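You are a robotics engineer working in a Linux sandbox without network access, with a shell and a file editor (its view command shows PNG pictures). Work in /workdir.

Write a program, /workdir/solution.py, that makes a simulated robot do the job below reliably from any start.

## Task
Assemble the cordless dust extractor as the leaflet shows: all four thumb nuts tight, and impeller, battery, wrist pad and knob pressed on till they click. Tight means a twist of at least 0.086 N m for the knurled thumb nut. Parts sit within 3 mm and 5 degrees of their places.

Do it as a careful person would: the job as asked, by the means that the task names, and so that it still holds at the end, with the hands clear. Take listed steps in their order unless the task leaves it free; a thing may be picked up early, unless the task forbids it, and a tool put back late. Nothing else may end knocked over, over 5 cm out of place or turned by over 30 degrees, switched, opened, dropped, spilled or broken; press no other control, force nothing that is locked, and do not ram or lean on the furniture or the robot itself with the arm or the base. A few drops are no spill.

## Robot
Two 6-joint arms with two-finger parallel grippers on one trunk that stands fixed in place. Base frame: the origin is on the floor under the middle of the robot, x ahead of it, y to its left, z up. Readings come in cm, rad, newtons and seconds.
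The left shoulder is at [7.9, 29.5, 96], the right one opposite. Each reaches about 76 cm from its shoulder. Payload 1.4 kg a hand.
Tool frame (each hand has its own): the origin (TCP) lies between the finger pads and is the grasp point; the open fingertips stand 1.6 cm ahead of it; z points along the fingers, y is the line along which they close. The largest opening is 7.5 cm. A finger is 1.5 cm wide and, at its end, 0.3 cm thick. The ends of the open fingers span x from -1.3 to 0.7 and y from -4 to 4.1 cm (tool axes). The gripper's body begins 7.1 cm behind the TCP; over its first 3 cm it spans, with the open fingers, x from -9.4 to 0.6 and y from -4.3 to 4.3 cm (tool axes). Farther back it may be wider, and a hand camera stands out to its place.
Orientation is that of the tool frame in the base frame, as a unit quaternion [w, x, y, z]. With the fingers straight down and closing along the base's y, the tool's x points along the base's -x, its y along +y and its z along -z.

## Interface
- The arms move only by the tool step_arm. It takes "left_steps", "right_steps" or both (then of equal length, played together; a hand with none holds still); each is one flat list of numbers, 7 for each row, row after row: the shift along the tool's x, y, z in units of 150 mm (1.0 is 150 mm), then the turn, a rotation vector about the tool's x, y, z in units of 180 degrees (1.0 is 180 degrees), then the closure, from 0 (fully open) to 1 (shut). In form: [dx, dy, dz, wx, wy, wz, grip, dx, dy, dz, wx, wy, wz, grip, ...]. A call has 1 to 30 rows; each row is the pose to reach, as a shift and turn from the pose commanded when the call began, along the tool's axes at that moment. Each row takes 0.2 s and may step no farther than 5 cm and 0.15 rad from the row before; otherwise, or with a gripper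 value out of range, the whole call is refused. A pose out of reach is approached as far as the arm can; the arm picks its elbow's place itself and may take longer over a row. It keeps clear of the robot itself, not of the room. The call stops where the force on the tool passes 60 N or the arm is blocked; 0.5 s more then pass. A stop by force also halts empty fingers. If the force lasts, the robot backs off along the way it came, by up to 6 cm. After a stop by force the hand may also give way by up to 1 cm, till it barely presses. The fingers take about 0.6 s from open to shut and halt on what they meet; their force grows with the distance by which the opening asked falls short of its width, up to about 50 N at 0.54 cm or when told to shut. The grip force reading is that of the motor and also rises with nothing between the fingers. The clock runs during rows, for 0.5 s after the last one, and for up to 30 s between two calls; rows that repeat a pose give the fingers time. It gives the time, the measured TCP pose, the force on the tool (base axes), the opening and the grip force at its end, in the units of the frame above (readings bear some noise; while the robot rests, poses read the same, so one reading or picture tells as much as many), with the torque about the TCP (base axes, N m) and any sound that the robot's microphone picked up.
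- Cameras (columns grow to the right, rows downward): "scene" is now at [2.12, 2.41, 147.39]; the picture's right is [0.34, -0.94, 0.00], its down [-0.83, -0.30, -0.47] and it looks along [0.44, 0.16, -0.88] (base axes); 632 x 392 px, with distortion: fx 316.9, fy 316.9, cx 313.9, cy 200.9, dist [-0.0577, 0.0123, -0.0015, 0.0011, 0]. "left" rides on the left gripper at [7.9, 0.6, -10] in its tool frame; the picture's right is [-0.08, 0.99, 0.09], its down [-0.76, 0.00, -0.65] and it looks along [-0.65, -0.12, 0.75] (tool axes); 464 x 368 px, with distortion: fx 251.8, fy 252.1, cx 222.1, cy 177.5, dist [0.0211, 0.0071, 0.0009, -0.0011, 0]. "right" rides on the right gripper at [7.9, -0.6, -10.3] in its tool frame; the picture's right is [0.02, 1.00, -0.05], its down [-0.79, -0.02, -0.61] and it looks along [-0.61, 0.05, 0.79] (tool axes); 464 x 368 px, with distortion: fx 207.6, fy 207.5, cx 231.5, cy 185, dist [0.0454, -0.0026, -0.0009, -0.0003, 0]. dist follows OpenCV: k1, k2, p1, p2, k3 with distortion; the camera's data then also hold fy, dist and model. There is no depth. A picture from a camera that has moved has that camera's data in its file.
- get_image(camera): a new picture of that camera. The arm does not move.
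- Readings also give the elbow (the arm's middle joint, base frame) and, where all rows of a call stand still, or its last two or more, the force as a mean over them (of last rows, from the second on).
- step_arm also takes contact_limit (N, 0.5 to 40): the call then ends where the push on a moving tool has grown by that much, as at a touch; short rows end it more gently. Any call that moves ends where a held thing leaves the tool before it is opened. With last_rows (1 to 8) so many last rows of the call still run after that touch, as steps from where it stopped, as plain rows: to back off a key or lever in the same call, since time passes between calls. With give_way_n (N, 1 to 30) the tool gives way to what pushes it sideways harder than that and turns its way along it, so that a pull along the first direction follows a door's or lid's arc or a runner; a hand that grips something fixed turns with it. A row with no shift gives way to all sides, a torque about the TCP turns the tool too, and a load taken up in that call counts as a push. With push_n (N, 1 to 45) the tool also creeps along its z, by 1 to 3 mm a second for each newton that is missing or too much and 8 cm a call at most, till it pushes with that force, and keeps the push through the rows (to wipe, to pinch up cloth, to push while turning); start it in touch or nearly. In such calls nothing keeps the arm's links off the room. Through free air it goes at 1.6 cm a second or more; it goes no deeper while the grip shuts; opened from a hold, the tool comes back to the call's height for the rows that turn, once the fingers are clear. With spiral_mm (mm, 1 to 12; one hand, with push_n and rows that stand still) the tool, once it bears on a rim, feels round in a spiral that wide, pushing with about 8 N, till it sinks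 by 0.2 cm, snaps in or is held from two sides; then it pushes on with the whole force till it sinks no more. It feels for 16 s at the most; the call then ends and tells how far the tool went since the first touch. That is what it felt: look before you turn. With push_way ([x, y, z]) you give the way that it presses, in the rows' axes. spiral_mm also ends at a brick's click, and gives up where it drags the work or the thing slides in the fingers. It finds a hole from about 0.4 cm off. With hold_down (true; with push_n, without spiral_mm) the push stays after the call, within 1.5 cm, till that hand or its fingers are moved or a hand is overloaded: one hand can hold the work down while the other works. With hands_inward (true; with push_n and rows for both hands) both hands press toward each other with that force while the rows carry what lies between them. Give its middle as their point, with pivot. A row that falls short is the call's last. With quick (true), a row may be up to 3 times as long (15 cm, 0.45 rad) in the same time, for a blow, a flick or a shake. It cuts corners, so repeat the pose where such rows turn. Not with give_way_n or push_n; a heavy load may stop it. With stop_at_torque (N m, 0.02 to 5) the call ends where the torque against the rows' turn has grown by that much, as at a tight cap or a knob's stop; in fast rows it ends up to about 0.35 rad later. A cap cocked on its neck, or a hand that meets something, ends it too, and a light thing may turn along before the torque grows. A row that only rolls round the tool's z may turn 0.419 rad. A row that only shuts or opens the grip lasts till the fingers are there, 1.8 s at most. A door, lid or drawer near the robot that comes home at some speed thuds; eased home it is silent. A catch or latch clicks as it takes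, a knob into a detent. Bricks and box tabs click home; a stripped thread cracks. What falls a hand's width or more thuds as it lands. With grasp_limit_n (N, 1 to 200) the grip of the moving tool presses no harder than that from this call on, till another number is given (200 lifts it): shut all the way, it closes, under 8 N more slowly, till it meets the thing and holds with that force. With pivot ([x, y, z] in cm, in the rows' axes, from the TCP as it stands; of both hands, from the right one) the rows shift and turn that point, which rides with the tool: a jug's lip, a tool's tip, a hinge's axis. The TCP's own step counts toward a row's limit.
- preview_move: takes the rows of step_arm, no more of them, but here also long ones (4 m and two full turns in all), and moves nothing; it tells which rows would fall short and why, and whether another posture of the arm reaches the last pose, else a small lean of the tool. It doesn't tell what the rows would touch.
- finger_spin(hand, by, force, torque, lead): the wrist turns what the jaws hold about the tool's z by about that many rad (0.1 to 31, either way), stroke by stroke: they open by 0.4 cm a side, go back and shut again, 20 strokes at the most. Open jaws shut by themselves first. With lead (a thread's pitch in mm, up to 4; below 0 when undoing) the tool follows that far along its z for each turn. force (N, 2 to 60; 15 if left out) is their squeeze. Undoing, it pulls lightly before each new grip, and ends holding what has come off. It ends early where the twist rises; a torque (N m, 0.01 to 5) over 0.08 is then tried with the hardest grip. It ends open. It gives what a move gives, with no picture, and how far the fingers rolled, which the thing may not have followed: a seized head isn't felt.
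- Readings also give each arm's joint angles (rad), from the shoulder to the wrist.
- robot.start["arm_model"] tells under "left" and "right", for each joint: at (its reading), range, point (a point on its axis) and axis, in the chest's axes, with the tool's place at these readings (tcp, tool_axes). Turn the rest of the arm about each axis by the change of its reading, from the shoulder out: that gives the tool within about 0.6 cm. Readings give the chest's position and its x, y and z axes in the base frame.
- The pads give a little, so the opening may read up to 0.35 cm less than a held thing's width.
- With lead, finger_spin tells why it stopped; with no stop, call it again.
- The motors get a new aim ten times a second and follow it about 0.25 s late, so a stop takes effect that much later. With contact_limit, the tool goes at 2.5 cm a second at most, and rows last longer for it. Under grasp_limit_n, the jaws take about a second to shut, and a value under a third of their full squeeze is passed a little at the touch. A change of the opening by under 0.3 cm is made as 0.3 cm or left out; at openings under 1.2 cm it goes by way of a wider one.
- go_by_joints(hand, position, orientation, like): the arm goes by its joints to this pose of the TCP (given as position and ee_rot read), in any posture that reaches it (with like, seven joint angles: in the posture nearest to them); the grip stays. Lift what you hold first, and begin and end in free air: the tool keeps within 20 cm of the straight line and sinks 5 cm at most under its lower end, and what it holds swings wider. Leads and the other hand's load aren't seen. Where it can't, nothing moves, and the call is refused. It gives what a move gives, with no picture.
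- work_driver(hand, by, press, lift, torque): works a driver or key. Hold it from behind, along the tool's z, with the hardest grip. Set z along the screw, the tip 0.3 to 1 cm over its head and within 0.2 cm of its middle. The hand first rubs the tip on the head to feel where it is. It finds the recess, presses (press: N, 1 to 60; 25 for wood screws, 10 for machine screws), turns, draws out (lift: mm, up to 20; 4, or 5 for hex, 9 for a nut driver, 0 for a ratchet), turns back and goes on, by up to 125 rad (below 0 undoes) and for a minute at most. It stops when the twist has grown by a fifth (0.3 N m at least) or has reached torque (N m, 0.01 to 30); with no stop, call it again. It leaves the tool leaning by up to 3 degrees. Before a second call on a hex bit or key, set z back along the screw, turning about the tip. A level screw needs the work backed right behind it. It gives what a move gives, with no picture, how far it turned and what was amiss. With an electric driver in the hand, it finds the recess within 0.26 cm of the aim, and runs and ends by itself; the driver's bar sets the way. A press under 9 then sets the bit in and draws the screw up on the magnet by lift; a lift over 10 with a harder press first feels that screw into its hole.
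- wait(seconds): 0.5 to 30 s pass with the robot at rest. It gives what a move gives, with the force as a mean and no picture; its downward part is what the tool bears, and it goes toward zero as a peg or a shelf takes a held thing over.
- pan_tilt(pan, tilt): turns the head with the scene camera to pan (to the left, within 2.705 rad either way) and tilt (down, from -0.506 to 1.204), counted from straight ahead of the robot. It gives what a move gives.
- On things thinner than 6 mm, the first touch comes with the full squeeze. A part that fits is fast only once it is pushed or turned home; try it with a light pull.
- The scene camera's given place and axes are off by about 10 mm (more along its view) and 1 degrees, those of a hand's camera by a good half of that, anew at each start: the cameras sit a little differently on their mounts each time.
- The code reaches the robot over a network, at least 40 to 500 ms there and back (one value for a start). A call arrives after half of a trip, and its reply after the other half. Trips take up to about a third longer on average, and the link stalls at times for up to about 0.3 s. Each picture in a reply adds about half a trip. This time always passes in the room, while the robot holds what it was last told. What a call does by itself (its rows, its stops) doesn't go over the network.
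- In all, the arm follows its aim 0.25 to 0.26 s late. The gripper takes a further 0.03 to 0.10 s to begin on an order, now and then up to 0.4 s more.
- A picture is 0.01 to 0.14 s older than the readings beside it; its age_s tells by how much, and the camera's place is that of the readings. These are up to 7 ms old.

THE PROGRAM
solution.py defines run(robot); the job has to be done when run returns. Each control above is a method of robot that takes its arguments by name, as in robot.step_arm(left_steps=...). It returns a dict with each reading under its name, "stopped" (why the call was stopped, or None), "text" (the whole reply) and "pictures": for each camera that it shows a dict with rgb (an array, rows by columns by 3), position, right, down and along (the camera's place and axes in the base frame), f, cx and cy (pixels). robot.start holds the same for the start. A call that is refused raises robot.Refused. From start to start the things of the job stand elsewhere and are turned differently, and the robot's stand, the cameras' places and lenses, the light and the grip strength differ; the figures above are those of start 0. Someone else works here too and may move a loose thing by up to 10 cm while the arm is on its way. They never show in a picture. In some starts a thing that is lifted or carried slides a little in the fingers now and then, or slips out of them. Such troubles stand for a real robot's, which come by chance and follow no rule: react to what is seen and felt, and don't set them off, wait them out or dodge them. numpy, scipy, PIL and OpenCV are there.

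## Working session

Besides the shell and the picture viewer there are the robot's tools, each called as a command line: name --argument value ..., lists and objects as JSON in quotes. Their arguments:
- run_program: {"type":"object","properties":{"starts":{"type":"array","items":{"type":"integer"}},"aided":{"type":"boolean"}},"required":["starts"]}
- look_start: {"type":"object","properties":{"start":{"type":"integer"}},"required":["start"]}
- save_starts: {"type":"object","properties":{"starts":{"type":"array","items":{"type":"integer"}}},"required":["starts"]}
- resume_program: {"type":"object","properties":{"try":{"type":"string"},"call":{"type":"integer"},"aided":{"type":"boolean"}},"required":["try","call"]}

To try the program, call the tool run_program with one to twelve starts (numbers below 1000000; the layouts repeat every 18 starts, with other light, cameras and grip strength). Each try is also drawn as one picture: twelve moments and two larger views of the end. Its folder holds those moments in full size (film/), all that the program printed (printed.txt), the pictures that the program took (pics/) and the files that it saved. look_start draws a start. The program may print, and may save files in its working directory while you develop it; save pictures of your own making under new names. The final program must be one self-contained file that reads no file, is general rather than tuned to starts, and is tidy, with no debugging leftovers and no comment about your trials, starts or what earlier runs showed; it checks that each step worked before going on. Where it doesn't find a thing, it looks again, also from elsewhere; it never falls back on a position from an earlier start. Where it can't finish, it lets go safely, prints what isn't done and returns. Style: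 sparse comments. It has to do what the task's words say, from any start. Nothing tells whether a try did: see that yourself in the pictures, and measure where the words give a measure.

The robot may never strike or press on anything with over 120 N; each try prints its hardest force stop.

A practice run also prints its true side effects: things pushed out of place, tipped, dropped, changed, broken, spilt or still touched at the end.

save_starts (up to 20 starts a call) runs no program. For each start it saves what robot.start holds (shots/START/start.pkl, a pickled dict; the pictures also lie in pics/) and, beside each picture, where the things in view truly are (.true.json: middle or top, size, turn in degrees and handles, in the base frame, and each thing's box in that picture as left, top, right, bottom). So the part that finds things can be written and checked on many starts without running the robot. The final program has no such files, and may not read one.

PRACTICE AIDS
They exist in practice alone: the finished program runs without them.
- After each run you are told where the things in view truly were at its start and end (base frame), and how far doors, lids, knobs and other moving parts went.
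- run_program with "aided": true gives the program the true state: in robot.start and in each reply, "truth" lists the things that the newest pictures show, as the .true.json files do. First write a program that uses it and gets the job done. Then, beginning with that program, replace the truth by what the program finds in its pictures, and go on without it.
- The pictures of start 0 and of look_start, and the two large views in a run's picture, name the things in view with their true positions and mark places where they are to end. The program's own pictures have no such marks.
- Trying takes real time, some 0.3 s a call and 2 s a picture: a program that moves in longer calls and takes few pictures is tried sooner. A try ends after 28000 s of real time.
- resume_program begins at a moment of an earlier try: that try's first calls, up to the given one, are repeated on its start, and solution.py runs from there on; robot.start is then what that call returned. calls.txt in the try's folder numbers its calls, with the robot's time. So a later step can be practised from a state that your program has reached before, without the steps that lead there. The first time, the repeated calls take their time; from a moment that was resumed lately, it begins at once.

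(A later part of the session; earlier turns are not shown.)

```bash
cd /workdir && cat src/f_room.py
```

```text
# ---------------------------------------------------------------- the room: what is where, and ways through it

SHELF = (16.5, 58, 7.5, 0)
TIPS = np.array([0, 0, 1.4])
PITCHES = np.arange(-35, 41, 5) * DEG


def grip_pose(point, yaw, pitch):
    """The tool pose with the fingertips down at point, the fingers pointing outward by pitch."""
    depth = max(0.6 * np.sin(pitch), -0.4 * np.sin(pitch)) + 0.45 * np.cos(pitch)
    return pose(rot_z(yaw) @ rot([0, -pitch, 0]) @ FINGERS_DOWN, point + depth * UP) @ shift(z=-1.15)


def lattice(*ranges):
    return np.array(list(itertools.product(*(np.linspace(*r) for r in ranges))))


@functools.lru_cache(64)
def finger_points(opening):
    rows = [(x, s * (opening / 2 + np.interp(z, (-5.3, -1.3, 1.6), (2.4, 0.76, 0.3)) * out), z)
            for z in np.linspace(1.6, -5.3, 10) for x in np.linspace(0.64, z - 1.9, round(4.5 - z))
            for s in (1, -1) for out in (0, 1)]
    return np.array(rows)


# Balls (x, y, z, radius) that fill the gripper's body and its camera.
HAND = np.vstack([lattice((-8.4, -0.2, 5), (-4.2, 4.2, 5), (-6.6, -9.5, 2), (1.5, 1.5, 1)),
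                  [(8.5, 0, -10.8, 3.2), (4, 0, -12.5, 2.5), (-4.4, 0, -13, 4), (-4.4, 0, -17, 4.5)]])


def packed(boxes):
    """Boxes, given as pairs of a pose and a size as in Kind, made ready for box_distances."""
    return np.array([inv(T) for T, _ in boxes]), np.array([size for _, size in boxes], float)


def box_distances(boxes, points):
    frames, sizes = boxes
    local = points @ frames[:, :3, :3].transpose(0, 2, 1) + frames[:, None, :3, 3]
    inner = abs(local[..., :2]) - (sizes[:, None, :2] - sizes[:, None, 3:])
    side = norm(np.maximum(inner, 0), axis=2) + np.minimum(inner.max(2), 0) - sizes[:, 3:]
    up = abs(local[..., 2] - sizes[:, 2:3] / 2) - sizes[:, 2:3] / 2
    return np.hypot(np.maximum(side, 0), np.maximum(up, 0)) + np.minimum(np.maximum(side, up), 0)


class Room:
    def __init__(self, robot):
        self.robot, self.sounds = robot, []
        self.arms = [Arm(robot, hand, self.sounds) for hand in ("left", "right")]
        self.things, self.board, self.chassis, self.active = [], None, None, None
        self.last_seen = {}

    @property
    def level(self):
        return self.board.T[2, 3] + BOARD.size[2]

    @property
    def clicked(self):
        heard = "".join(self.sounds)
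        return max(heard.rfind("snap"), heard.rfind("click")) > heard.rfind("pop")

    def boxes(self, *skip):
        """The table, the board and what lies on them."""
        boxes = [(shift(z=self.board.T[2, 3] - 20), (200, 200, 20, 0))]
        for thing in (self.board, *self.things):
            if thing not in skip and thing.grip is None:
                boxes += [(thing.T @ shift(*at), size) for at, size in thing.kind.boxes or [((0, 0), thing.kind.size)]]
        return boxes

    def obstacles(self, arm, *skip):
        leaflet = self.board.T @ shift(x=17.5) @ pose(rot([0, 33 * DEG, 0])) @ shift(x=10), (10, 24, 32, 0)
        shelf = shift(*arm.cal.x[:3] + 78.5 * UP), SHELF
        other_hand = self.rest(-arm.side) @ shift(z=-30), (11, 7, 32, 0)
        return packed([*self.boxes(*skip), leaflet, shelf, other_hand])

    @staticmethod
    def clearance(arm, q, opening, boxes, landing=False):
        """Room left round the arm and its load. When landing, what lies lower than the fingertips is no matter to them."""
        T, joints = arm.cal.tool(q), chain(arm.side, q)[1]
        balls = np.vstack([apply(T, HAND[:, :3]), np.linspace(joints[2], joints[3], 6)])
        room = (box_distances(boxes, balls) - np.r_[HAND[:, 3], [5] * 6]).min()
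        points = apply(T, finger_points(round(opening, 1)))
        if landing:
            lowest = points[points[:, 2].argmin()]
            high = boxes[0][:, 2, :3] @ lowest + boxes[0][:, 2, 3] + 0.25 < boxes[1][:, 2]
            boxes = boxes[0][high], boxes[1][high]
        elif arm.held:
            hx, hy, height, _ = arm.held.kind.size
            n = int(hx) + 2
            points = np.vstack([points, apply(T @ arm.held.grip, lattice((-hx, hx, n), (-hy, hy, n), (0, height, 2)))])
        return box_distances(boxes, points).min(initial=room)

    def strain(self, arm, T, opening, boxes, rise, care=1.0):
        """How awkward it is to land the tool at T from rise above it; inf where it cannot be done."""
        q = arm.cal.joints(T, 0.08 * care)
        high = q is not None and arm.cal.joints(shift(z=rise) @ T, 0.055 * care)
        if q is None or high is None:
            return np.inf
        room = min(self.clearance(arm, at, opening, boxes, True) for at in (q, high))
        slack = min(0.4, (q - JOINT_LOW).min(), (JOINT_HIGH - q).min())
        stretch = 0.25 / (q[2] - 0.3) ** 2
        return 1 / min(room, 1.2) + 0.1 / slack + stretch + 0.15 * q[5] ** 2 if room > 0.12 * care ** 2 else np.inf

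    def lifted(self, arm, q, height):
        """Joint angles near q with the tool at least this high over the board."""
        T = arm.cal.tool(q)
        out = unit((T[:3, 3] - shoulder(arm.side)) * [1, 1, 0])
        for away, pitch in ((0, 0), (0, 0.15), (-3, 0.1), (3, 0.3), (0, 0.45), (6, 0.6), (9, 0.8)):
            step = np.r_[away * out + max(0, self.level + height - T[2, 3]) * UP, pitch * np.cross(out, UP)]
            raised = arm.cal.joints(nudge(T, step), 0.05)
            if raised is not None:
                return raised
        return q

    def travel(self, arm, T, opening=None):
        """Moves the tool to T through free air."""
        if arm is not self.active:
            self.park()
            self.active = arm
        if arm.adrift:
            arm.resync()
        goal, boxes = arm.cal.joints(T, 0.02), self.obstacles(arm)
        if goal is None:
            raise Trouble("the place is out of reach")
        wide = arm.width if opening is None else max(arm.width, opening)
        ends = [(arm.cal.tool(q), self.clearance(arm, q, wide, boxes)) for q in (arm.q, goal)]

        def shortage(corners):
            worst = 0.0
            for q in (q for a, b in zip(corners, corners[1:]) for q in arm.sweep(a, b, 2.0)[:-2]):
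                at = arm.cal.tool(q)[:3, 3]
                wanted = min(3, *(room - 0.3 + 0.2 * norm(at - end[:3, 3]) for end, room in ends))
                worst = max(worst, wanted - self.clearance(arm, q, wide, boxes))
            return worst

        hub = arm.cal.joints(grip_pose(np.array([33, 18 * arm.side, self.level + 19]), -0.4 * arm.side, 0.3))
        routes = [[self.lifted(arm, arm.q, h), *via, self.lifted(arm, goal, h)]
                  for h, via in ((0, ()), (9, ()), (13, ()), (17, ()), (22, ()), (15, [hub]), (22, [hub]))]
        best = np.inf, None
        for route in routes:
            corners = [arm.q, *route, goal]
            best = min(best, (shortage(corners), corners), key=lambda option: option[0])
            if best[0] == 0:
                break
        short, corners = best
        say("travel", arm.hand, show(T), "short", short, "ends", ends[0][1], ends[1][1])  #dev
        if short > 2:
            raise Trouble("there is no free way")
        legs = [arm.sweep(a, b) for a, b in zip(corners, corners[1:]) if abs(a - b).max() > 0.002]
        arm.follow([q for leg in legs for q in leg] or [goal], opening)

    @staticmethod
    def rest(side):
        return grip_pose(np.array([26, 48 * side, 96]), 0.6 * side, 0.1)

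    def park(self):
        if self.active:
            self.travel(self.active, self.rest(self.active.side))
            self.active = None
```

```bash
cd /workdir && cat src/g_eyes.py
```

```text
# ---------------------------------------------------------------- finding things

TABLE_HEIGHT = 74.5
SHARP_RANGE = 36
SHELF_BODY = [block(15, 58, 79, 85.4, step=50)], np.eye(4)
TIPPED = lattice((33 * DEG, 90 * DEG, 2), (0, 345 * DEG, 24))
SPECKS = (((1, 0, -1), (DAMPER, NUT)), ((0.25, 0.25, 0), (NUT,)), ((-0.17, -0.17, -0.17), (KNOB,)))


def flat(T):
    return pose(rot_z(yaw_of(T)), T[:3, 3])


def slide_to(T, z, eye):
    """T moved along the line of sight to the height z."""
    ray = T[:3, 3] - eye
    return shift(*ray * (z - T[2, 3]) / ray[2]) @ T


def find_board(view):
    """The best fit of the board to the bluish patches of a picture."""
    grid = lattice((5, 105, 201), (-75, 75, 301), (TABLE_HEIGHT, TABLE_HEIGHT, 1)).reshape(201, 301, 3)
    colour = cv2.blur(view.sample(view.project(grid)), (3, 3))
    blue = (colour[..., 2] - colour[..., 0]) / (colour.sum(2) + 60)
    guesses = []
    for share in (88, 90, 92):
        mask = cv2.morphologyEx(np.uint8(blue > np.percentile(blue, share)), cv2.MORPH_OPEN, np.ones((3, 3)))
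        _, labels, stats, _ = cv2.connectedComponentsWithStats(mask)
        middle, (a, b), angle = cv2.minAreaRect(np.float32(grid[labels == 1 + stats[1:, 4].argmax()][:, :2]))
        yaw = wrap((angle + 90 * (a > b)) * DEG, np.pi)
        guesses += [pose(rot_z(yaw + k * 1.5 * DEG), (*middle, TABLE_HEIGHT + z)) for k in range(-2, 3) for z in (-2, 0, 2)]
    return search(view, BOARD.shape, guesses, spread(2, 1, 0.5, 3), radius=40, tries=5)


def tipped(kind, tilt, yaw):
    """The pose of a small part that rests at the origin with its top tipped toward yaw."""
    radius, half = kind.size[0], kind.size[2] / 2
    height = max(half * abs(np.cos(tilt)) + 0.55 * radius * np.sin(tilt), radius * np.sin(tilt))
    return shift(z=height) @ spin(yaw) @ pose(rot([0, tilt, 0])) @ shift(z=-half)


def foot_of(kind, T):
    """The point on the ground under a small part."""
    middle = [0, 0, kind.size[2] / 2]
    return apply(T, middle) - apply(tipped(kind, tilt_of(T), 0), middle)


def resting(kind, T, eye, board, margin):
    """The poses in which a large part seen at T can rest: on the board, on the table, or across the board's edge."""
    table, step, poses = board[2, 3], BOARD.size[2], []
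    for z in (step, 0, step / 2):
        here = slide_to(flat(T), table + z, eye)
        local = apply(inv(board), here[:3, 3])[:2]
        beyond = abs(local) - BOARD.size[:2]
        side = beyond.argmax()
        out, beyond = board[:3, side] * np.sign(local[side]), beyond[side]
        half = abs(out @ here[:3, :2]) @ np.subtract(kind.size[:2], kind.size[3]) + kind.size[3]
        if z == step and beyond < margin or z == 0 and beyond > half - margin:
            poses.append(here)
        elif z == step / 2 and -margin < beyond < half + margin:
            tilt = step / (beyond + half)
            poses.append(nudge(slide_to(here, table + half * tilt, eye), np.r_[0, 0, 0, tilt * np.cross(UP, out)]))
    return poses


def perches(point, eye, boxes, margin):
    """Where the line of sight through a point meets the top of a box with room for a small part, the likeliest first."""
    frames, sizes = boxes
    broad = np.flatnonzero(sizes[:, :2].min(1) > 1.5)
    up, ray = frames[broad, 2], point - eye
    points = eye + np.outer((sizes[broad, 2] - up[:, :3] @ eye - up[:, 3]) / (up[:, :3] @ ray), ray)
    doubt = np.maximum(box_distances(boxes, points)[broad].diagonal(), 0.5 - box_distances(boxes, points + 0.6 * UP).min(0))
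    return sorted(points[doubt < doubt.min() + margin], key=lambda p: -p[2]) if doubt.min() < 0.29 else []


def perched(kind, T, eye, boxes, margin):
    """The poses in which a small part seen at T can rest."""
    foot = foot_of(kind, T)
    return [shift(*point - foot) @ T for point in perches(foot, eye, boxes, margin)]


def specks(view, board, mix, dark):
    """Points where something of a small part's size stands out in a mix of R, G and B."""
    grid = apply(board, lattice((-25, 17, 169), (-55, 55, 441), (1.2, 1.2, 1))).reshape(169, 441, 3)
    pixels = view.project(grid)
    level = cv2.GaussianBlur(np.log(np.maximum(view.sample(pixels), 0) + 15) @ np.float32(mix), (0, 0), 0.8)
    for operation, size in ((cv2.MORPH_CLOSE, 7 if dark else 5), (cv2.MORPH_TOPHAT, 15), (cv2.MORPH_OPEN, 5 if sum(mix) else 3)):
        level = cv2.morphologyEx(level, operation, cv2.getStructuringElement(cv2.MORPH_ELLIPSE, (size, size)))
    level = cv2.GaussianBlur(level, (0, 0), 1.5)
    peaks = (level == cv2.dilate(level, np.ones((7, 7)))) & (level > 0.15) & view.inside(pixels, 10)
    return zip(level[peaks], grid[peaks])


class Eyes(Room):
    def in_the_way(self, view, near, *skip):
        return [view.fingers, SHELF_BODY] + [t.body for t in self.things if t not in skip and norm(t.T[:3, 3] - near) < 20]

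    def loose(self, kind):
        return [thing for thing in self.things if thing.kind is kind and thing.seat is None]

    def missing(self, kind):
        return sum(thing.kind is kind for thing in self.things) < kind.count

    def vacant(self, point, anywhere=False):
        """Whether a part that is not yet known could lie at this point; with anywhere, also on top of a large one."""
        x, y, _ = apply(inv(self.board.T), point)
        taken = [(pose(rot_z(yaw_of(t.T)), t.middle - 15 * UP), (*t.kind.size[:2], 30, t.kind.size[3]))
                 for t in self.things if t.kind.small or not anywhere]
        return -24 < x < 16.5 and abs(y) < 55 and not (taken and box_distances(packed(taken), point[None]).min() < 0.5)

    def find_large(self, view, kind, places):
        """The best fit of a large part within some 7 cm of any of the places, or None."""
        period = 2 * np.pi / (7 if kind is IMPELLER else kind.fold)
        eye, found, fits, tried = view.T[:3, 3], [], [], []
        for place, yaw in itertools.product(places, np.linspace(0, period, round(period / 0.2), endpoint=False)):
            if view.inside(view.project(place), -30):
                scale = view.focal[0] / norm(place - eye)
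                found += match(view, kind.shape, pose(rot_z(yaw), place), [view.fingers], 7.5 * scale, 1.2 if scale < 6 else 2, 2)
        for _, T in sorted(found, key=lambda m: -m[0]):
            at = slide_to(T, self.level, eye)[:3, 3]
            if len(tried) < 10 and sum(norm(at - p) < 3 for p in tried) < 3 and self.vacant(at) and view.inside(view.project(at)):
                tried.append(at)
                fits += [Fit(view, kind.shape, rest, spread(1, 0.1, 0.5, 6), self.in_the_way(view, at), (5, 3, 2, 2))
                         for rest in resting(kind, T, eye, self.board.T, 0.8)]
        fit = max(fits, key=merit, default=None)
        say("  large", view.n, kind.name, fit and (round(fit.share, 2), int(fit.count), show(fit.T))); dev_fit(view, kind, fit)  #dev
        return fit if fit and fit.share > 0.6 and fit.count > 30 else None

    def shows(self, view, point):
        eye = view.T[:3, 3]
        reach = first_hit(eye, unit(point + ring(0.6, 0, n=4) - eye), self.in_the_way(view, point))[0]
        return view.inside(view.project(point), 12) and reach.min() > norm(point - eye) - 1.5

    def leads(self, view, kinds, anywhere=False):
        """Points of a view that may be unknown small parts, the plainest first, each with the kinds it may be."""
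        boxes = packed(self.boxes())
        found = [(strength, point, [kind for kind in kinds if kind in suits])
                 for mix, suits in SPECKS if set(kinds) & set(suits)
                 for strength, point in specks(view, self.board.T, mix, KNOB in suits)]
        for _, point, may_be in sorted(found, key=lambda lead: -lead[0]):
            for foot in perches(point - 0.6 * UP, view.T[:3, 3] - 0.6 * UP, boxes, 0.1)[:1] or [point - 0.6 * UP]:
                if self.vacant(foot, anywhere) and self.shows(view, foot + 0.6 * UP):
                    yield foot + 0.6 * UP, may_be

    @staticmethod
    def vote(kind, point, views, attitude, boxes):
        """How well a small part in an attitude (tilt, yaw) explains the views near a point: score, outline share, thing."""
        T, scores, fits = shift(*point - 0.6 * UP) @ tipped(kind, *attitude), [], []
        for view in views:
            radius = 1.2 * view.focal[0] / ((point - view.T[:3, 3]) @ view.T[:3, 2])
            for score, at in match(view, kind.shape, T, [view.fingers], radius, 1.0, 1):
                for rest in perched(kind, at, view.T[:3, 3], boxes, 0.1)[:1]:
                    scores.append(score)
                    fits.append(Fit(view, kind.shape, rest, spread(1, 0.03, 0.3, 3), [view.fingers], (2, 2)))
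        if 2 * len(fits) < max(len(views), 1):
            return 0, 0, None
        share, best = np.mean([fit.share for fit in fits]), max(fits, key=merit)
        T = min(perched(kind, best.T, best.eye, boxes, 0.2), default=best.T,
                key=lambda at: sum(off_line(at[:3, 3], fit.eye, fit.T[:3, 3]) for fit in fits if fit is not best))
        return np.mean(scores) * share ** 2 * (0.87 if attitude[0] else 1), share, Thing(kind, T, best.eye)

    def identify(self, kinds, point, views):
        """The best vote for a small part at a point, by the nearest views."""
        boxes = packed(self.boxes())
        near = sorted((v for v in views if self.shows(v, point) and norm(point - v.T[:3, 3]) < SHARP_RANGE),
                      key=lambda v: norm(point - v.T[:3, 3]))[:3]
        votes = [self.vote(kind, point, near, (tilt, 0), boxes) for kind in kinds for tilt in (0, np.pi)[:1 + (kind is not DAMPER)]]
        if 0.3 < max(vote[1] for vote in votes) < 0.88:
            votes += [self.vote(kind, point, near, at, boxes) for kind in kinds for at in TIPPED[24 * (kind is not NUT):]]
        return max(votes, key=lambda vote: vote[0])

    def find_small(self, views, kinds, anywhere=False):
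        """Adds the small parts of these kinds that the views show and that are not yet known."""
        votes, tried = [], []
        for view in views[::-1]:
            for point, may_be in self.leads(view, kinds, anywhere):
                may_be = [kind for kind in may_be if not any(kind is was and norm(point - at) < 1.2 for at, was in tried)]
                if may_be and norm(point - view.T[:3, 3]) < SHARP_RANGE:
                    tried += [(point, kind) for kind in may_be]
                    votes.append(self.identify(may_be, point, views))
        for score, share, thing in sorted((vote for vote in votes if vote[1] > 0.7), key=lambda vote: -vote[0]):
            say("  small", thing.kind.name, score, share, show(thing.T), self.vacant(thing.middle, anywhere)); DEV.setdefault("cand", []).append((score, share, thing.T, thing.kind, self.vacant(thing.middle, anywhere)))  #dev
            if score > (0.17 if self.missing(thing.kind) else 0.4) and self.vacant(thing.middle, anywhere):
                self.things.append(thing)

    def find(self, views, kind, anywhere=False):
        if kind.small:
            self.find_small(views, [kind], anywhere)
            return
        places = apply(self.board.T, lattice((-15, 11, 3), (-40, 40, 7), (BOARD.size[2], BOARD.size[2], 1)))
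        fit = max(filter(None, (self.find_large(view, kind, places) for view in views)), key=merit, default=None)
        if fit:
            self.things.append(Thing(kind, fit.T, fit.eye))

    def seek(self, kind, last_seen=None):
        """Looks about for a missing part: where it was last seen, from the head, and all over the table."""
        def pictures():
            if last_seen is not None and kind.small:
                yield self.glance(last_seen)
            view = self.overview()
            yield [view]
            points = [point for point, _ in itertools.islice(self.leads(view, [kind]), 5)]
            yield from map(self.glance, points if kind.small or last_seen is None else [last_seen])
            if not self.loose(kind):
                points = apply(self.board.T, lattice((-16, 10, 3), (-40, 40, 5), (1.5, 1.5, 1)))
                yield from map(self.glance, sorted(points, key=lambda p: -p[1] if last_seen is None else norm(p - last_seen)))

        say("SEEK", kind.name, last_seen); DEV["tag"] = "seek " + kind.name  #dev
        for views in pictures():
            self.find(views, kind, last_seen is not None)
            if not self.missing(kind):
                return

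    def overview(self, pan=0.0):
        """A picture from the head, its camera set right by the board."""
        self.park()
        self.robot.pan_tilt(pan=pan, tilt=1.1)
        reply = self.robot.get_image(camera="scene")
        view = View(reply["pictures"]["scene"])
        fit = find_board(view)
        if not fit or fit.share < 0.45:
            raise Trouble("the board is not in sight")
        if self.board is None:
            upright = nudge(view.T, np.r_[0, 0, 0, np.cross(fit.T[:3, 2], UP)]) @ inv(view.T)
            self.board = Thing(BOARD, flat(upright @ fit.T))
        view.T = self.board.T @ inv(fit.T) @ view.T
        dev_view(None, view, reply)  #dev
        return view

    def look(self, arm):
        view = arm.look()
        if arm.held:
            arm.held.T = view.tool @ arm.held.grip
        return view

    def peer(self, arm, point, distance, slants, opening=None):
        """A picture of a point from the first slant (yaw, pitch, lean in degrees) that can be had, or None."""
        boxes = self.obstacles(arm)
        for yaw, pitch, lean in np.array(slants) * DEG:
            T = pose(rot_z(heading(arm.side, point) + yaw) @ rot([0, -pitch, 0]) @ rot([lean, 0, 0]) @ FINGERS_DOWN)
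            T = shift(*point - apply(T @ arm.cal.mount, [0, -0.15 * distance, distance])) @ T
            T = shift(z=max(0, self.level + 12 - T[2, 3])) @ T
            q, sight = arm.cal.joints(T, 0.06), np.linspace(point, (T @ arm.cal.mount)[:3, 3], 10)[3:]
            if q is not None and self.clearance(arm, q, 7.5, boxes) > 2 and box_distances(boxes, sight).min() > 0.5:
                with contextlib.suppress(Trouble):
                    self.travel(arm, T, opening)
                    return self.look(arm)
        return None

    def glance(self, point):
        """Pictures of a point from two sides, by the handier arm."""
        tilts = sorted(itertools.product((10, -10, 30, -30, 50, 70), (0, 20, -20, 40, -40)), key=norm)
        for arm in sorted(self.arms, key=lambda arm: norm(point - shoulder(arm.side)) - 15 * (arm is self.active)):
            looks = (self.peer(arm, point, 22, [(yaw, *tilt) for tilt in tilts], 1.6) for yaw in (-45, 45, 0))
            views = list(itertools.islice(filter(None, looks), 2))
            if views:
                return views
        return []

    def learn_chassis(self, arm, view):
        known, rough = self.chassis.T, len(arm.cal.sightings) < 3
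        guesses = [known @ shift(z=z) @ spin(a * DEG) for z, a in lattice((-3, 3, 5), (-5, 5, 3))] if rough else [known]
        arm.place(view)
        fit = search(view, CHASSIS.shape, guesses, spread(2, 2, 4, 5), [view.fingers], 65 if rough else 25, 5, (9, 6, 4, 3, 2))
        say("cal", view.n, fit and (round(float(fit.share), 2), int(fit.count), showgap(gap(fit.T, known)))); dev_fit(view, CHASSIS, fit)  #dev
        if not fit or fit.share < 0.7:
            return False
        arm.cal.add(view.q, view, fit, known)
        arm.cal.solve()
        return True

    def calibrate(self, arm):
        """Looks at the chassis from several sides to learn how the arm and its camera truly stand."""
        views, missed = [], []
        DEV["tag"] = "cal"  #dev
        for yaw, pitch, lean, opening in ((0, 0, 0, 7.5), (-35, 10, 0, 3), (-80, 15, 20, 2), (0, 25, 0, 1.6),
                                          (80, 15, -20, 2.5), (35, 10, 0, 3.5), (0, -15, 0, 5)):
            slants = [(yaw, pitch, lean), (yaw * 0.8, pitch + 10, lean * 1.3), (yaw * 0.7, pitch + 20, lean * 1.3), (yaw, pitch - 15, 0)]
            view = self.peer(arm, apply(self.chassis.T, [0, 0, DECK]), 25, slants, opening)
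            if view:
                views.append(view)
                arm.learn_fingers(view)
                arm.cal.solve()
                if not self.learn_chassis(arm, view):
                    missed.append(view)
        for view in missed:
            self.learn_chassis(arm, view)
        say(arm.cal.x[:3], arm.cal.x[3:18] * 1e3, arm.cal.x[18:21], arm.cal.x[21:] * 1e3)  #dev
        if len(arm.cal.sightings) < 3:
            raise Trouble(f"the {arm.hand} hand cannot see the chassis")
        return [arm.place(view) for view in views]
```

```bash
cd /workdir && cat src/h_hands.py
```

```text
# ---------------------------------------------------------------- picking up, moving and setting down

HANDY = np.array([34, 0])
FIRM = CHASSIS, PAD, KNOB, HOOD


class Hands(Eyes):
    def move_chassis(self, T):
        for thing in self.things:
            if thing.seat is not None:
                thing.T = T @ thing.seat

    def lose(self, thing, point):
        self.things.remove(thing)
        self.last_seen[thing.kind] = np.r_[point[:2], self.level + 0.6]

    def assembly(self, kinds):
        """The fitted things of these kinds, and their shape on the chassis."""
        group = [t for t in self.things if t.seat is not None and t.kind in kinds]
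        return group, [solid.moved(t.seat) for t in group for solid in t.kind.shape]

    def sight_base(self, view, kinds=FIRM, slack=0.5):
        """Finds where the chassis stands, by the fitted things of these kinds."""
        level = pose(rot_z(yaw_of(self.chassis.T)), (*self.chassis.T[:2, 3], self.level))
        group, shape = self.assembly(kinds)
        others, prior = self.in_the_way(view, self.chassis.middle, *group), spread(slack, 0.05, 0.12, 3 * slack)
        fit = Fit(view, shape, self.chassis.T, prior, others, (6, 4, 2, 2), level)
        if fit.share < 0.75:
            guesses = [level @ spin(turn * DEG) for turn in (0, -5, 5)]
            fit = max(fit, search(view, shape, guesses, prior, others) or fit, key=merit)
        say("  base", view.n, fit.share, fit.count, showgap(gap(fit.T, level))); dev_fit(view, CHASSIS, fit)  #dev
        if fit.share < 0.5 or fit.count < 25:
            raise Trouble(f"the {kinds[0].name} is not where it was")
        self.move_chassis(fit.T)

    def sight_loose(self, view, thing):
        kind, others = thing.kind, self.in_the_way(view, thing.middle, thing)
        prior = spread(1, 0.03, 0.1, 5) if kind.small else spread(1, 0.4, 4, 6)
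        fit = search(view, kind.shape, [thing.T], prior, others, 18, 2, (5, 3, 2))
        if fit and fit.share < 0.7 and not kind.small:
            guesses = [thing.T @ spin(turn * DEG) for turn in range(-14, 15, 7)]
            fit = max(fit, search(view, kind.shape, guesses, prior, others, 45, 5) or fit, key=merit)
        say("  loose", view.n, kind.name, fit and (round(float(fit.share), 2), int(fit.count), showgap(gap(fit.T, thing.T)))); dev_fit(view, kind, fit)  #dev
        if not fit or fit.share < 0.55:
            self.lose(thing, thing.middle)
            raise Trouble(f"the {kind.name} is not where it was")
        if kind.small:
            thing.T = min(perched(kind, fit.T, fit.eye, packed(self.boxes(thing)), 0.2), default=fit.T,
                          key=lambda T: off_line(T[:3, 3], thing.eye, thing.T[:3, 3]) + 0.2 * abs(T[2, 3] - thing.T[2, 3]))
            return
        doubt, rest = min(((gap(T, fit.T) @ spread(9, 0.25, 1.3, 90) @ gap(T, fit.T), T)
                           for T in resting(kind, fit.T, fit.eye, self.board.T, 0.5)), key=lambda pair: pair[0])
        thing.T = Fit(view, kind.shape, rest, spread(1, 0.02, 0.3, 5), others, (4, 2, 2)).T if doubt < 9 else fit.T
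        say("    rest", doubt, showgap(gap(thing.T, rest)))  #dev

    def sight_held(self, view, thing):
        """Finds how the thing sits in the fingers."""
        kind, T = thing.kind, view.tool @ thing.grip
        prior = spread(0.5, 0.01, 0.2, 0.1) if kind.small else spread(0.5, 0.02, 0.7, 2)
        fit = Fit(view, kind.shape, T, prior, [view.fingers], (6, 4, 2, 2))
        if fit.share < 0.7:
            prior = spread(0.5, 0.05, 6, 0.1) if kind.small else spread(0.5, 0.4, 5, 5)
            guesses = [view.tool @ nudge(thing.grip, np.r_[0, 0, 0, 0, turn * DEG, 0]) for turn in (0, -8, 8)]
            other = search(view, kind.shape, guesses, prior, [view.fingers], 20)
            fit = other if other and other.share > fit.share + 0.15 else fit
        say("  held", view.n, kind.name, fit.share, fit.count, showgap(gap(inv(view.tool) @ fit.T, thing.grip))); dev_fit(view, kind, fit)  #dev
        if fit.share < 0.4:
            raise Trouble(f"the {kind.name} has shifted in the fingers")
        thing.T, thing.grip = fit.T, inv(view.tool) @ fit.T

    def line_up(self, arm, sight, point, tolerance):
        """Hovers so that a dip lands a tool point as at the pose that sight gives; gives that pose."""
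        for attempt in range(9):
            goal = sight()
            miss, height = arm.landing(goal, point)[0], arm.height(goal, point)
            say("  line_up", showgap(miss), "height", height, "elbow", arm.q[2])  #dev
            if height < 0.25:
                arm.undip(1.7 - height)
            elif height < 1.4 and norm(miss[:2]) < tolerance * (1.3 + 0.25 * attempt) and abs(miss[3:]).max() < 1.5 * DEG:
                return goal
            if height > 2 or norm(miss[:2]) > 0.6 or abs(miss[3:]).max() > 1.5 * DEG:
                q = arm.cal.joints(goal)
                if q is None:
                    raise Trouble("the place is out of reach")
                arm.glide(arm.cal.tool(arm.raised(q, 1.4)), pace=1.0)
            if arm.height(goal, point) > 1.2:
                arm.dip(shift(z=0.8) @ goal, point)
            arm.trim(goal, point, tolerance)
        raise Trouble("the hand does not come to rest over its aim")

    def holds(self, thing, T, rise=None, *skip):
        """The least strain and its tool pose on a thing at T, by (arm, pitch, hold): to take it, or to put it there from rise."""
        kind, options = thing.kind, {}
        for arm in self.arms:
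            boxes = self.obstacles(arm, thing, *skip)
            for pitch, hold, turn in itertools.product(PITCHES, kind.holds, kind.turns):
                tool = turn @ grip_pose(np.array([hold.x, hold.y, kind.floor]), hold.yaw, pitch)
                strain = self.strain(arm, T @ tool, hold.letting_go if rise else hold.opening, boxes, rise or kind.headroom)
                strain += hold.cost + (pitch / DEG - 10) ** 2 / 1200
                if strain < options.get((arm, pitch, hold), (np.inf,))[0]:
                    options[arm, pitch, hold] = strain, tool
        return options

    @staticmethod
    def carry(takes, puts):
        """The easiest (strain, arm, hold, tool pose) that suits both ends of a carry."""
        return min(((takes[key][0] + puts[key][0], key[0], key[2], takes[key][1]) for key in takes if key in puts),
                   key=lambda plan: plan[0], default=(np.inf, None, None, None))

    def grasp(self, arm, thing, hold, tool, sight):
        """Shuts the fingers on a thing whose pose sight mends from a view; tool is their pose on it."""
        kind, thing.hold = thing.kind, hold
        say("PICK", kind.name, arm.hand, show(thing.T), "pitch", np.arccos(-(thing.T @ tool)[2, 2]) / DEG, hold.cost); DEV["tag"] = "pick " + kind.name  #dev
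        self.travel(arm, shift(z=kind.headroom) @ thing.T @ tool, hold.opening)

        def aim():
            sight(self.look(arm))
            q = arm.cal.joints(thing.T @ tool)
            if q is None or self.clearance(arm, q, hold.opening, self.obstacles(arm, thing), True) < -0.1:
                raise Trouble(f"the {kind.name} needs another hold")
            return thing.T @ tool

        goal = self.line_up(arm, aim, TIPS, 0.05 + 0.03 * hold.slack)
        arm.dip(goal, TIPS, 0 if kind.floor else 3)
        say("  dipped", showgap(gap(arm.tool, goal)))  #dev
        landed = arm.tool
        if not kind.floor:
            thing.T = slide_to(thing.T, thing.T[2, 3] + landed[2, 3] - goal[2, 3], (landed @ arm.cal.mount)[:3, 3])
        arm.grip(0, kind.squeeze)
        say("  gripped", arm.width, arm.reply[arm.hand + "_grasp_force"], showgap(gap(arm.tool, landed)))  #dev
        if not thing.fills(arm.width):
            raise Trouble(f"the fingers missed the {kind.name}")
        thing.grip = inv(landed) @ thing.T
        thing.grip[1, 3] -= (thing.grip @ tool)[1, 3]

    def pick(self, arm, thing, hold, tool):
        self.grasp(arm, thing, hold, tool, lambda view: self.sight_loose(view, thing))
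        arm.held = thing
        arm.rise(thing.kind.headroom)

    @staticmethod
    def release(arm, rise):
        thing = arm.held
        thing.T = arm.tool @ thing.grip
        arm.grip(thing.hold.letting_go)
        arm.held = thing.grip = None
        arm.rise(rise)

    def turned_to_suit(self, arm, T, rise):
        """Of the poses that are alike to T for the held thing, the turn that is easiest on the arm."""
        thing, boxes = arm.held, self.obstacles(arm)
        strains = [self.strain(arm, T @ turn @ inv(thing.grip), thing.hold.letting_go, boxes, rise, 0.4) for turn in thing.kind.turns]
        if min(strains) == np.inf:
            raise Trouble(f"the {thing.kind.name} cannot be put there as it is held")
        return thing.kind.turns[np.argmin(strains)]

    def set_down(self, arm, goal):
        """Lands the tool at goal and lets go."""
        rise = arm.held.kind.headroom
        say("SET DOWN", arm.held.kind.name, show(goal @ arm.held.grip)); DEV["tag"] = "set down"  #dev
        self.travel(arm, shift(z=rise) @ goal)
        arm.glide(shift(z=0.8) @ goal, pace=1.0)
        arm.dip(goal, TIPS, 3)
        self.release(arm, rise)

    def spots(self, thing):
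        """Free places on the board for a thing, from the robot's front outward."""
        kind = thing.kind
        radius = norm(np.subtract(kind.size[:2], kind.size[3])) + kind.size[3]
        points = apply(self.board.T, lattice((-12, 11, 24), (-36, 36, 73), (BOARD.size[2], BOARD.size[2], 1)))
        room = box_distances(packed(self.boxes(thing)[2:]), points + 0.2 * UP).min(0) - radius
        spots = []
        for point in sorted(points[room > (1.8 if kind.small else 0.8)], key=lambda p: norm(p[:2] - HANDY)):
            if len(spots) < 10 and all(norm(point - spot) > 5.5 for spot in spots):
                spots.append(point)
        return spots

    def put_aside(self, arm):
        thing = arm.held
        for spot, yaw in itertools.product(sorted(self.spots(thing), key=lambda p: norm(p - thing.middle)), (0, 1, 2)):
            with contextlib.suppress(Trouble):
                T = pose(rot_z(yaw_of(thing.T) + yaw), spot)
                goal = T @ self.turned_to_suit(arm, T, thing.kind.headroom) @ inv(thing.grip)
                break
        else:
            raise Trouble(f"there is no free place for the {thing.kind.name}")
        self.set_down(arm, goal)

    def relay(self, thing, puts):
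        """Moves a thing to a free place, if it can be to one from which it can be taken as one of puts asks."""
        kind, takes, plans = thing.kind, self.holds(thing, thing.T), []
        for spot, yaw in itertools.product(self.spots(thing) if takes else (), np.arange(0, 360 / kind.fold, 30) * DEG):
            T = pose(rot_z(yaw), spot)
            between = self.holds(thing, T)
            strain, *plan = self.carry(takes, between)
            otherwise = 50 + norm(spot[:2] - HANDY) if norm(spot - thing.middle) > 8 else np.inf
            plans.append((strain + min(self.carry(between, puts)[0], otherwise), *plan, T))
        strain, arm, hold, tool, T = min(plans, key=lambda plan: plan[0], default=[np.inf] * 5)
        if strain == np.inf:
            raise Trouble(f"the {kind.name} cannot be got at")
        self.pick(arm, thing, hold, tool)
        self.set_down(arm, T @ self.turned_to_suit(arm, T, kind.headroom) @ inv(thing.grip))

    def hindrance(self, thing):
        """The loose neighbour that keeps the fingers from a thing, if there is one."""
        near = [t for t in self.things if t is not thing and t.seat is None and norm(t.middle - thing.middle) < 18]
        if self.holds(thing, thing.T):
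            return None
        return next((t for t in near if self.holds(thing, thing.T, None, t) and self.holds(t, t.T)), None)

    def stand_up(self, thing):
        """Rights a small part: the fingers take it leaning one way and set it down leaning the other."""
        kind, tilt, plans = thing.kind, tilt_of(thing.T), []
        foot, top = foot_of(kind, thing.T), np.arctan2(thing.T[1, 2], thing.T[0, 2])
        yaws = np.arange(12) * np.pi / 6
        # Each way of facing the part, with how far its top is then tipped forward.
        facings = [(yaw, s * np.pi) for yaw in yaws for s in (1, -1)] if tilt > 3 else [(top, tilt), (top + np.pi, -tilt)]
        facings += [(yaw, -lean) for yaw, lean in facings if kind is DAMPER]
        hold = kind.holds[1]
        for arm in self.arms:
            boxes = self.obstacles(arm, thing)

            @functools.cache
            def strain(point, yaw, pitch):
                return self.strain(arm, grip_pose(np.array(point), yaw, pitch), hold.opening, boxes, kind.headroom)

            spots = [tuple(spot) for spot in self.spots(thing)]
            for (facing, lean), before, after in itertools.product(facings, PITCHES, PITCHES):
                left, first = lean + before - after, strain(tuple(foot), facing, before)
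                upright = abs(left) < 21 * DEG
                if first == np.inf or not upright and abs(abs(left) - np.pi / 2) > 21 * DEG:
                    continue
                for spot, yaw in itertools.product(spots, yaws):
                    cost = first + strain(spot, yaw, after) + 6 * abs(wrap(left, np.pi / 2)) + abs(before) + abs(after)
                    if cost < np.inf and not upright:
                        cost += 20 + strain(spot, yaw, -np.sign(left) * PITCHES[-1])
                    plans.append((cost, arm, facing, before, spot, yaw, after))
        cost, arm, facing, before, spot, yaw, after = min(plans, key=lambda plan: plan[0], default=[np.inf] * 7)
        if cost == np.inf:
            raise Trouble(f"the tipped {kind.name} cannot be got at")
        say("STAND UP", cost, tilt / DEG, facing / DEG, before / DEG, yaw / DEG, after / DEG)  #dev
        self.pick(arm, thing, hold, inv(thing.T) @ grip_pose(foot, facing, before))
        self.set_down(arm, grip_pose(np.array(spot), yaw, after))
        self.lose(thing, thing.middle)


    def pulls(self):
        """Each short, free pull of the chassis by a stud: the stud, the way, and where the chassis should then stand."""
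        rim = oblong(*CHASSIS.size[:2], 0.5, corner=CHASSIS.size[3])
        rim = np.vstack([rim, lattice((-6.7, 6.7, 2), (-8, 8, 17), (0.5, 0.5, 1)), lattice((-5, 5, 11), (-9.2, 9.2, 2), (0.5, 0.5, 1))])
        boxes = packed(self.boxes(*(t for t in self.things if t.seat is not None))[2:])
        needed = np.minimum(box_distances(boxes, apply(self.chassis.T, rim)).min(1) - 0.4, np.where(boxes[1][:, 0] > 0.3, 2, 0.5))
        for at, bearing in itertools.product(STUDS, np.arange(-45, 46, 15) * DEG):
            T, way = flat(self.chassis.T), rot_z(bearing) @ [-1, 0, 0]
            for length in range(1, 6):
                stud = apply(T, (*at, 0))
                lever = stud - T[:3, 3]
                T = shift(*stud + way) @ spin(np.cross(lever, way)[2] / (80 + lever @ lever)) @ shift(*-stud) @ T
                overhang = (abs(apply(inv(self.board.T) @ T, rim)[:, :2]) - BOARD.size[:2]).max()
                if overhang > 0.5 or (box_distances(boxes, apply(T, rim)).min(1) < needed).any():
                    break
                yield at, way * length, T

    def draw_near(self):
        """Slides the chassis toward the robot as far as that helps and the way is free."""
        def burden(T):
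            return max(T[0, 3], 42) + 25 * wrap(yaw_of(T) - np.pi / 2, np.pi) ** 2

        def sight(view):
            self.sight_base(view, slack=1.5)
            stud.T = self.chassis.T @ shift(*at)

        for _ in range(4):
            at, way, T = min(self.pulls(), key=lambda pull: burden(pull[2]), default=(None, None, self.chassis.T))
            if burden(T) > burden(self.chassis.T) - 2:
                return
            stud = Thing(STUD, self.chassis.T @ shift(*at))
            _, arm, hold, tool = self.carry(self.holds(stud, stud.T), self.holds(stud, shift(*way) @ stud.T, None, self.chassis))
            if arm is None:
                return
            self.grasp(arm, stud, hold, tool, sight)
            before = arm.tool
            arm.glide(shift(*way) @ before, pace=0.5)
            self.move_chassis(shift(*(gap(arm.tool, before)[:3] - way)[:2]) @ T)
            arm.grip(hold.opening)
            arm.rise(STUD.headroom)
            sight(self.look(arm))
            say("DRAG", at, way, show(self.chassis.T), showgap(gap(self.chassis.T, T)))  #dev
```

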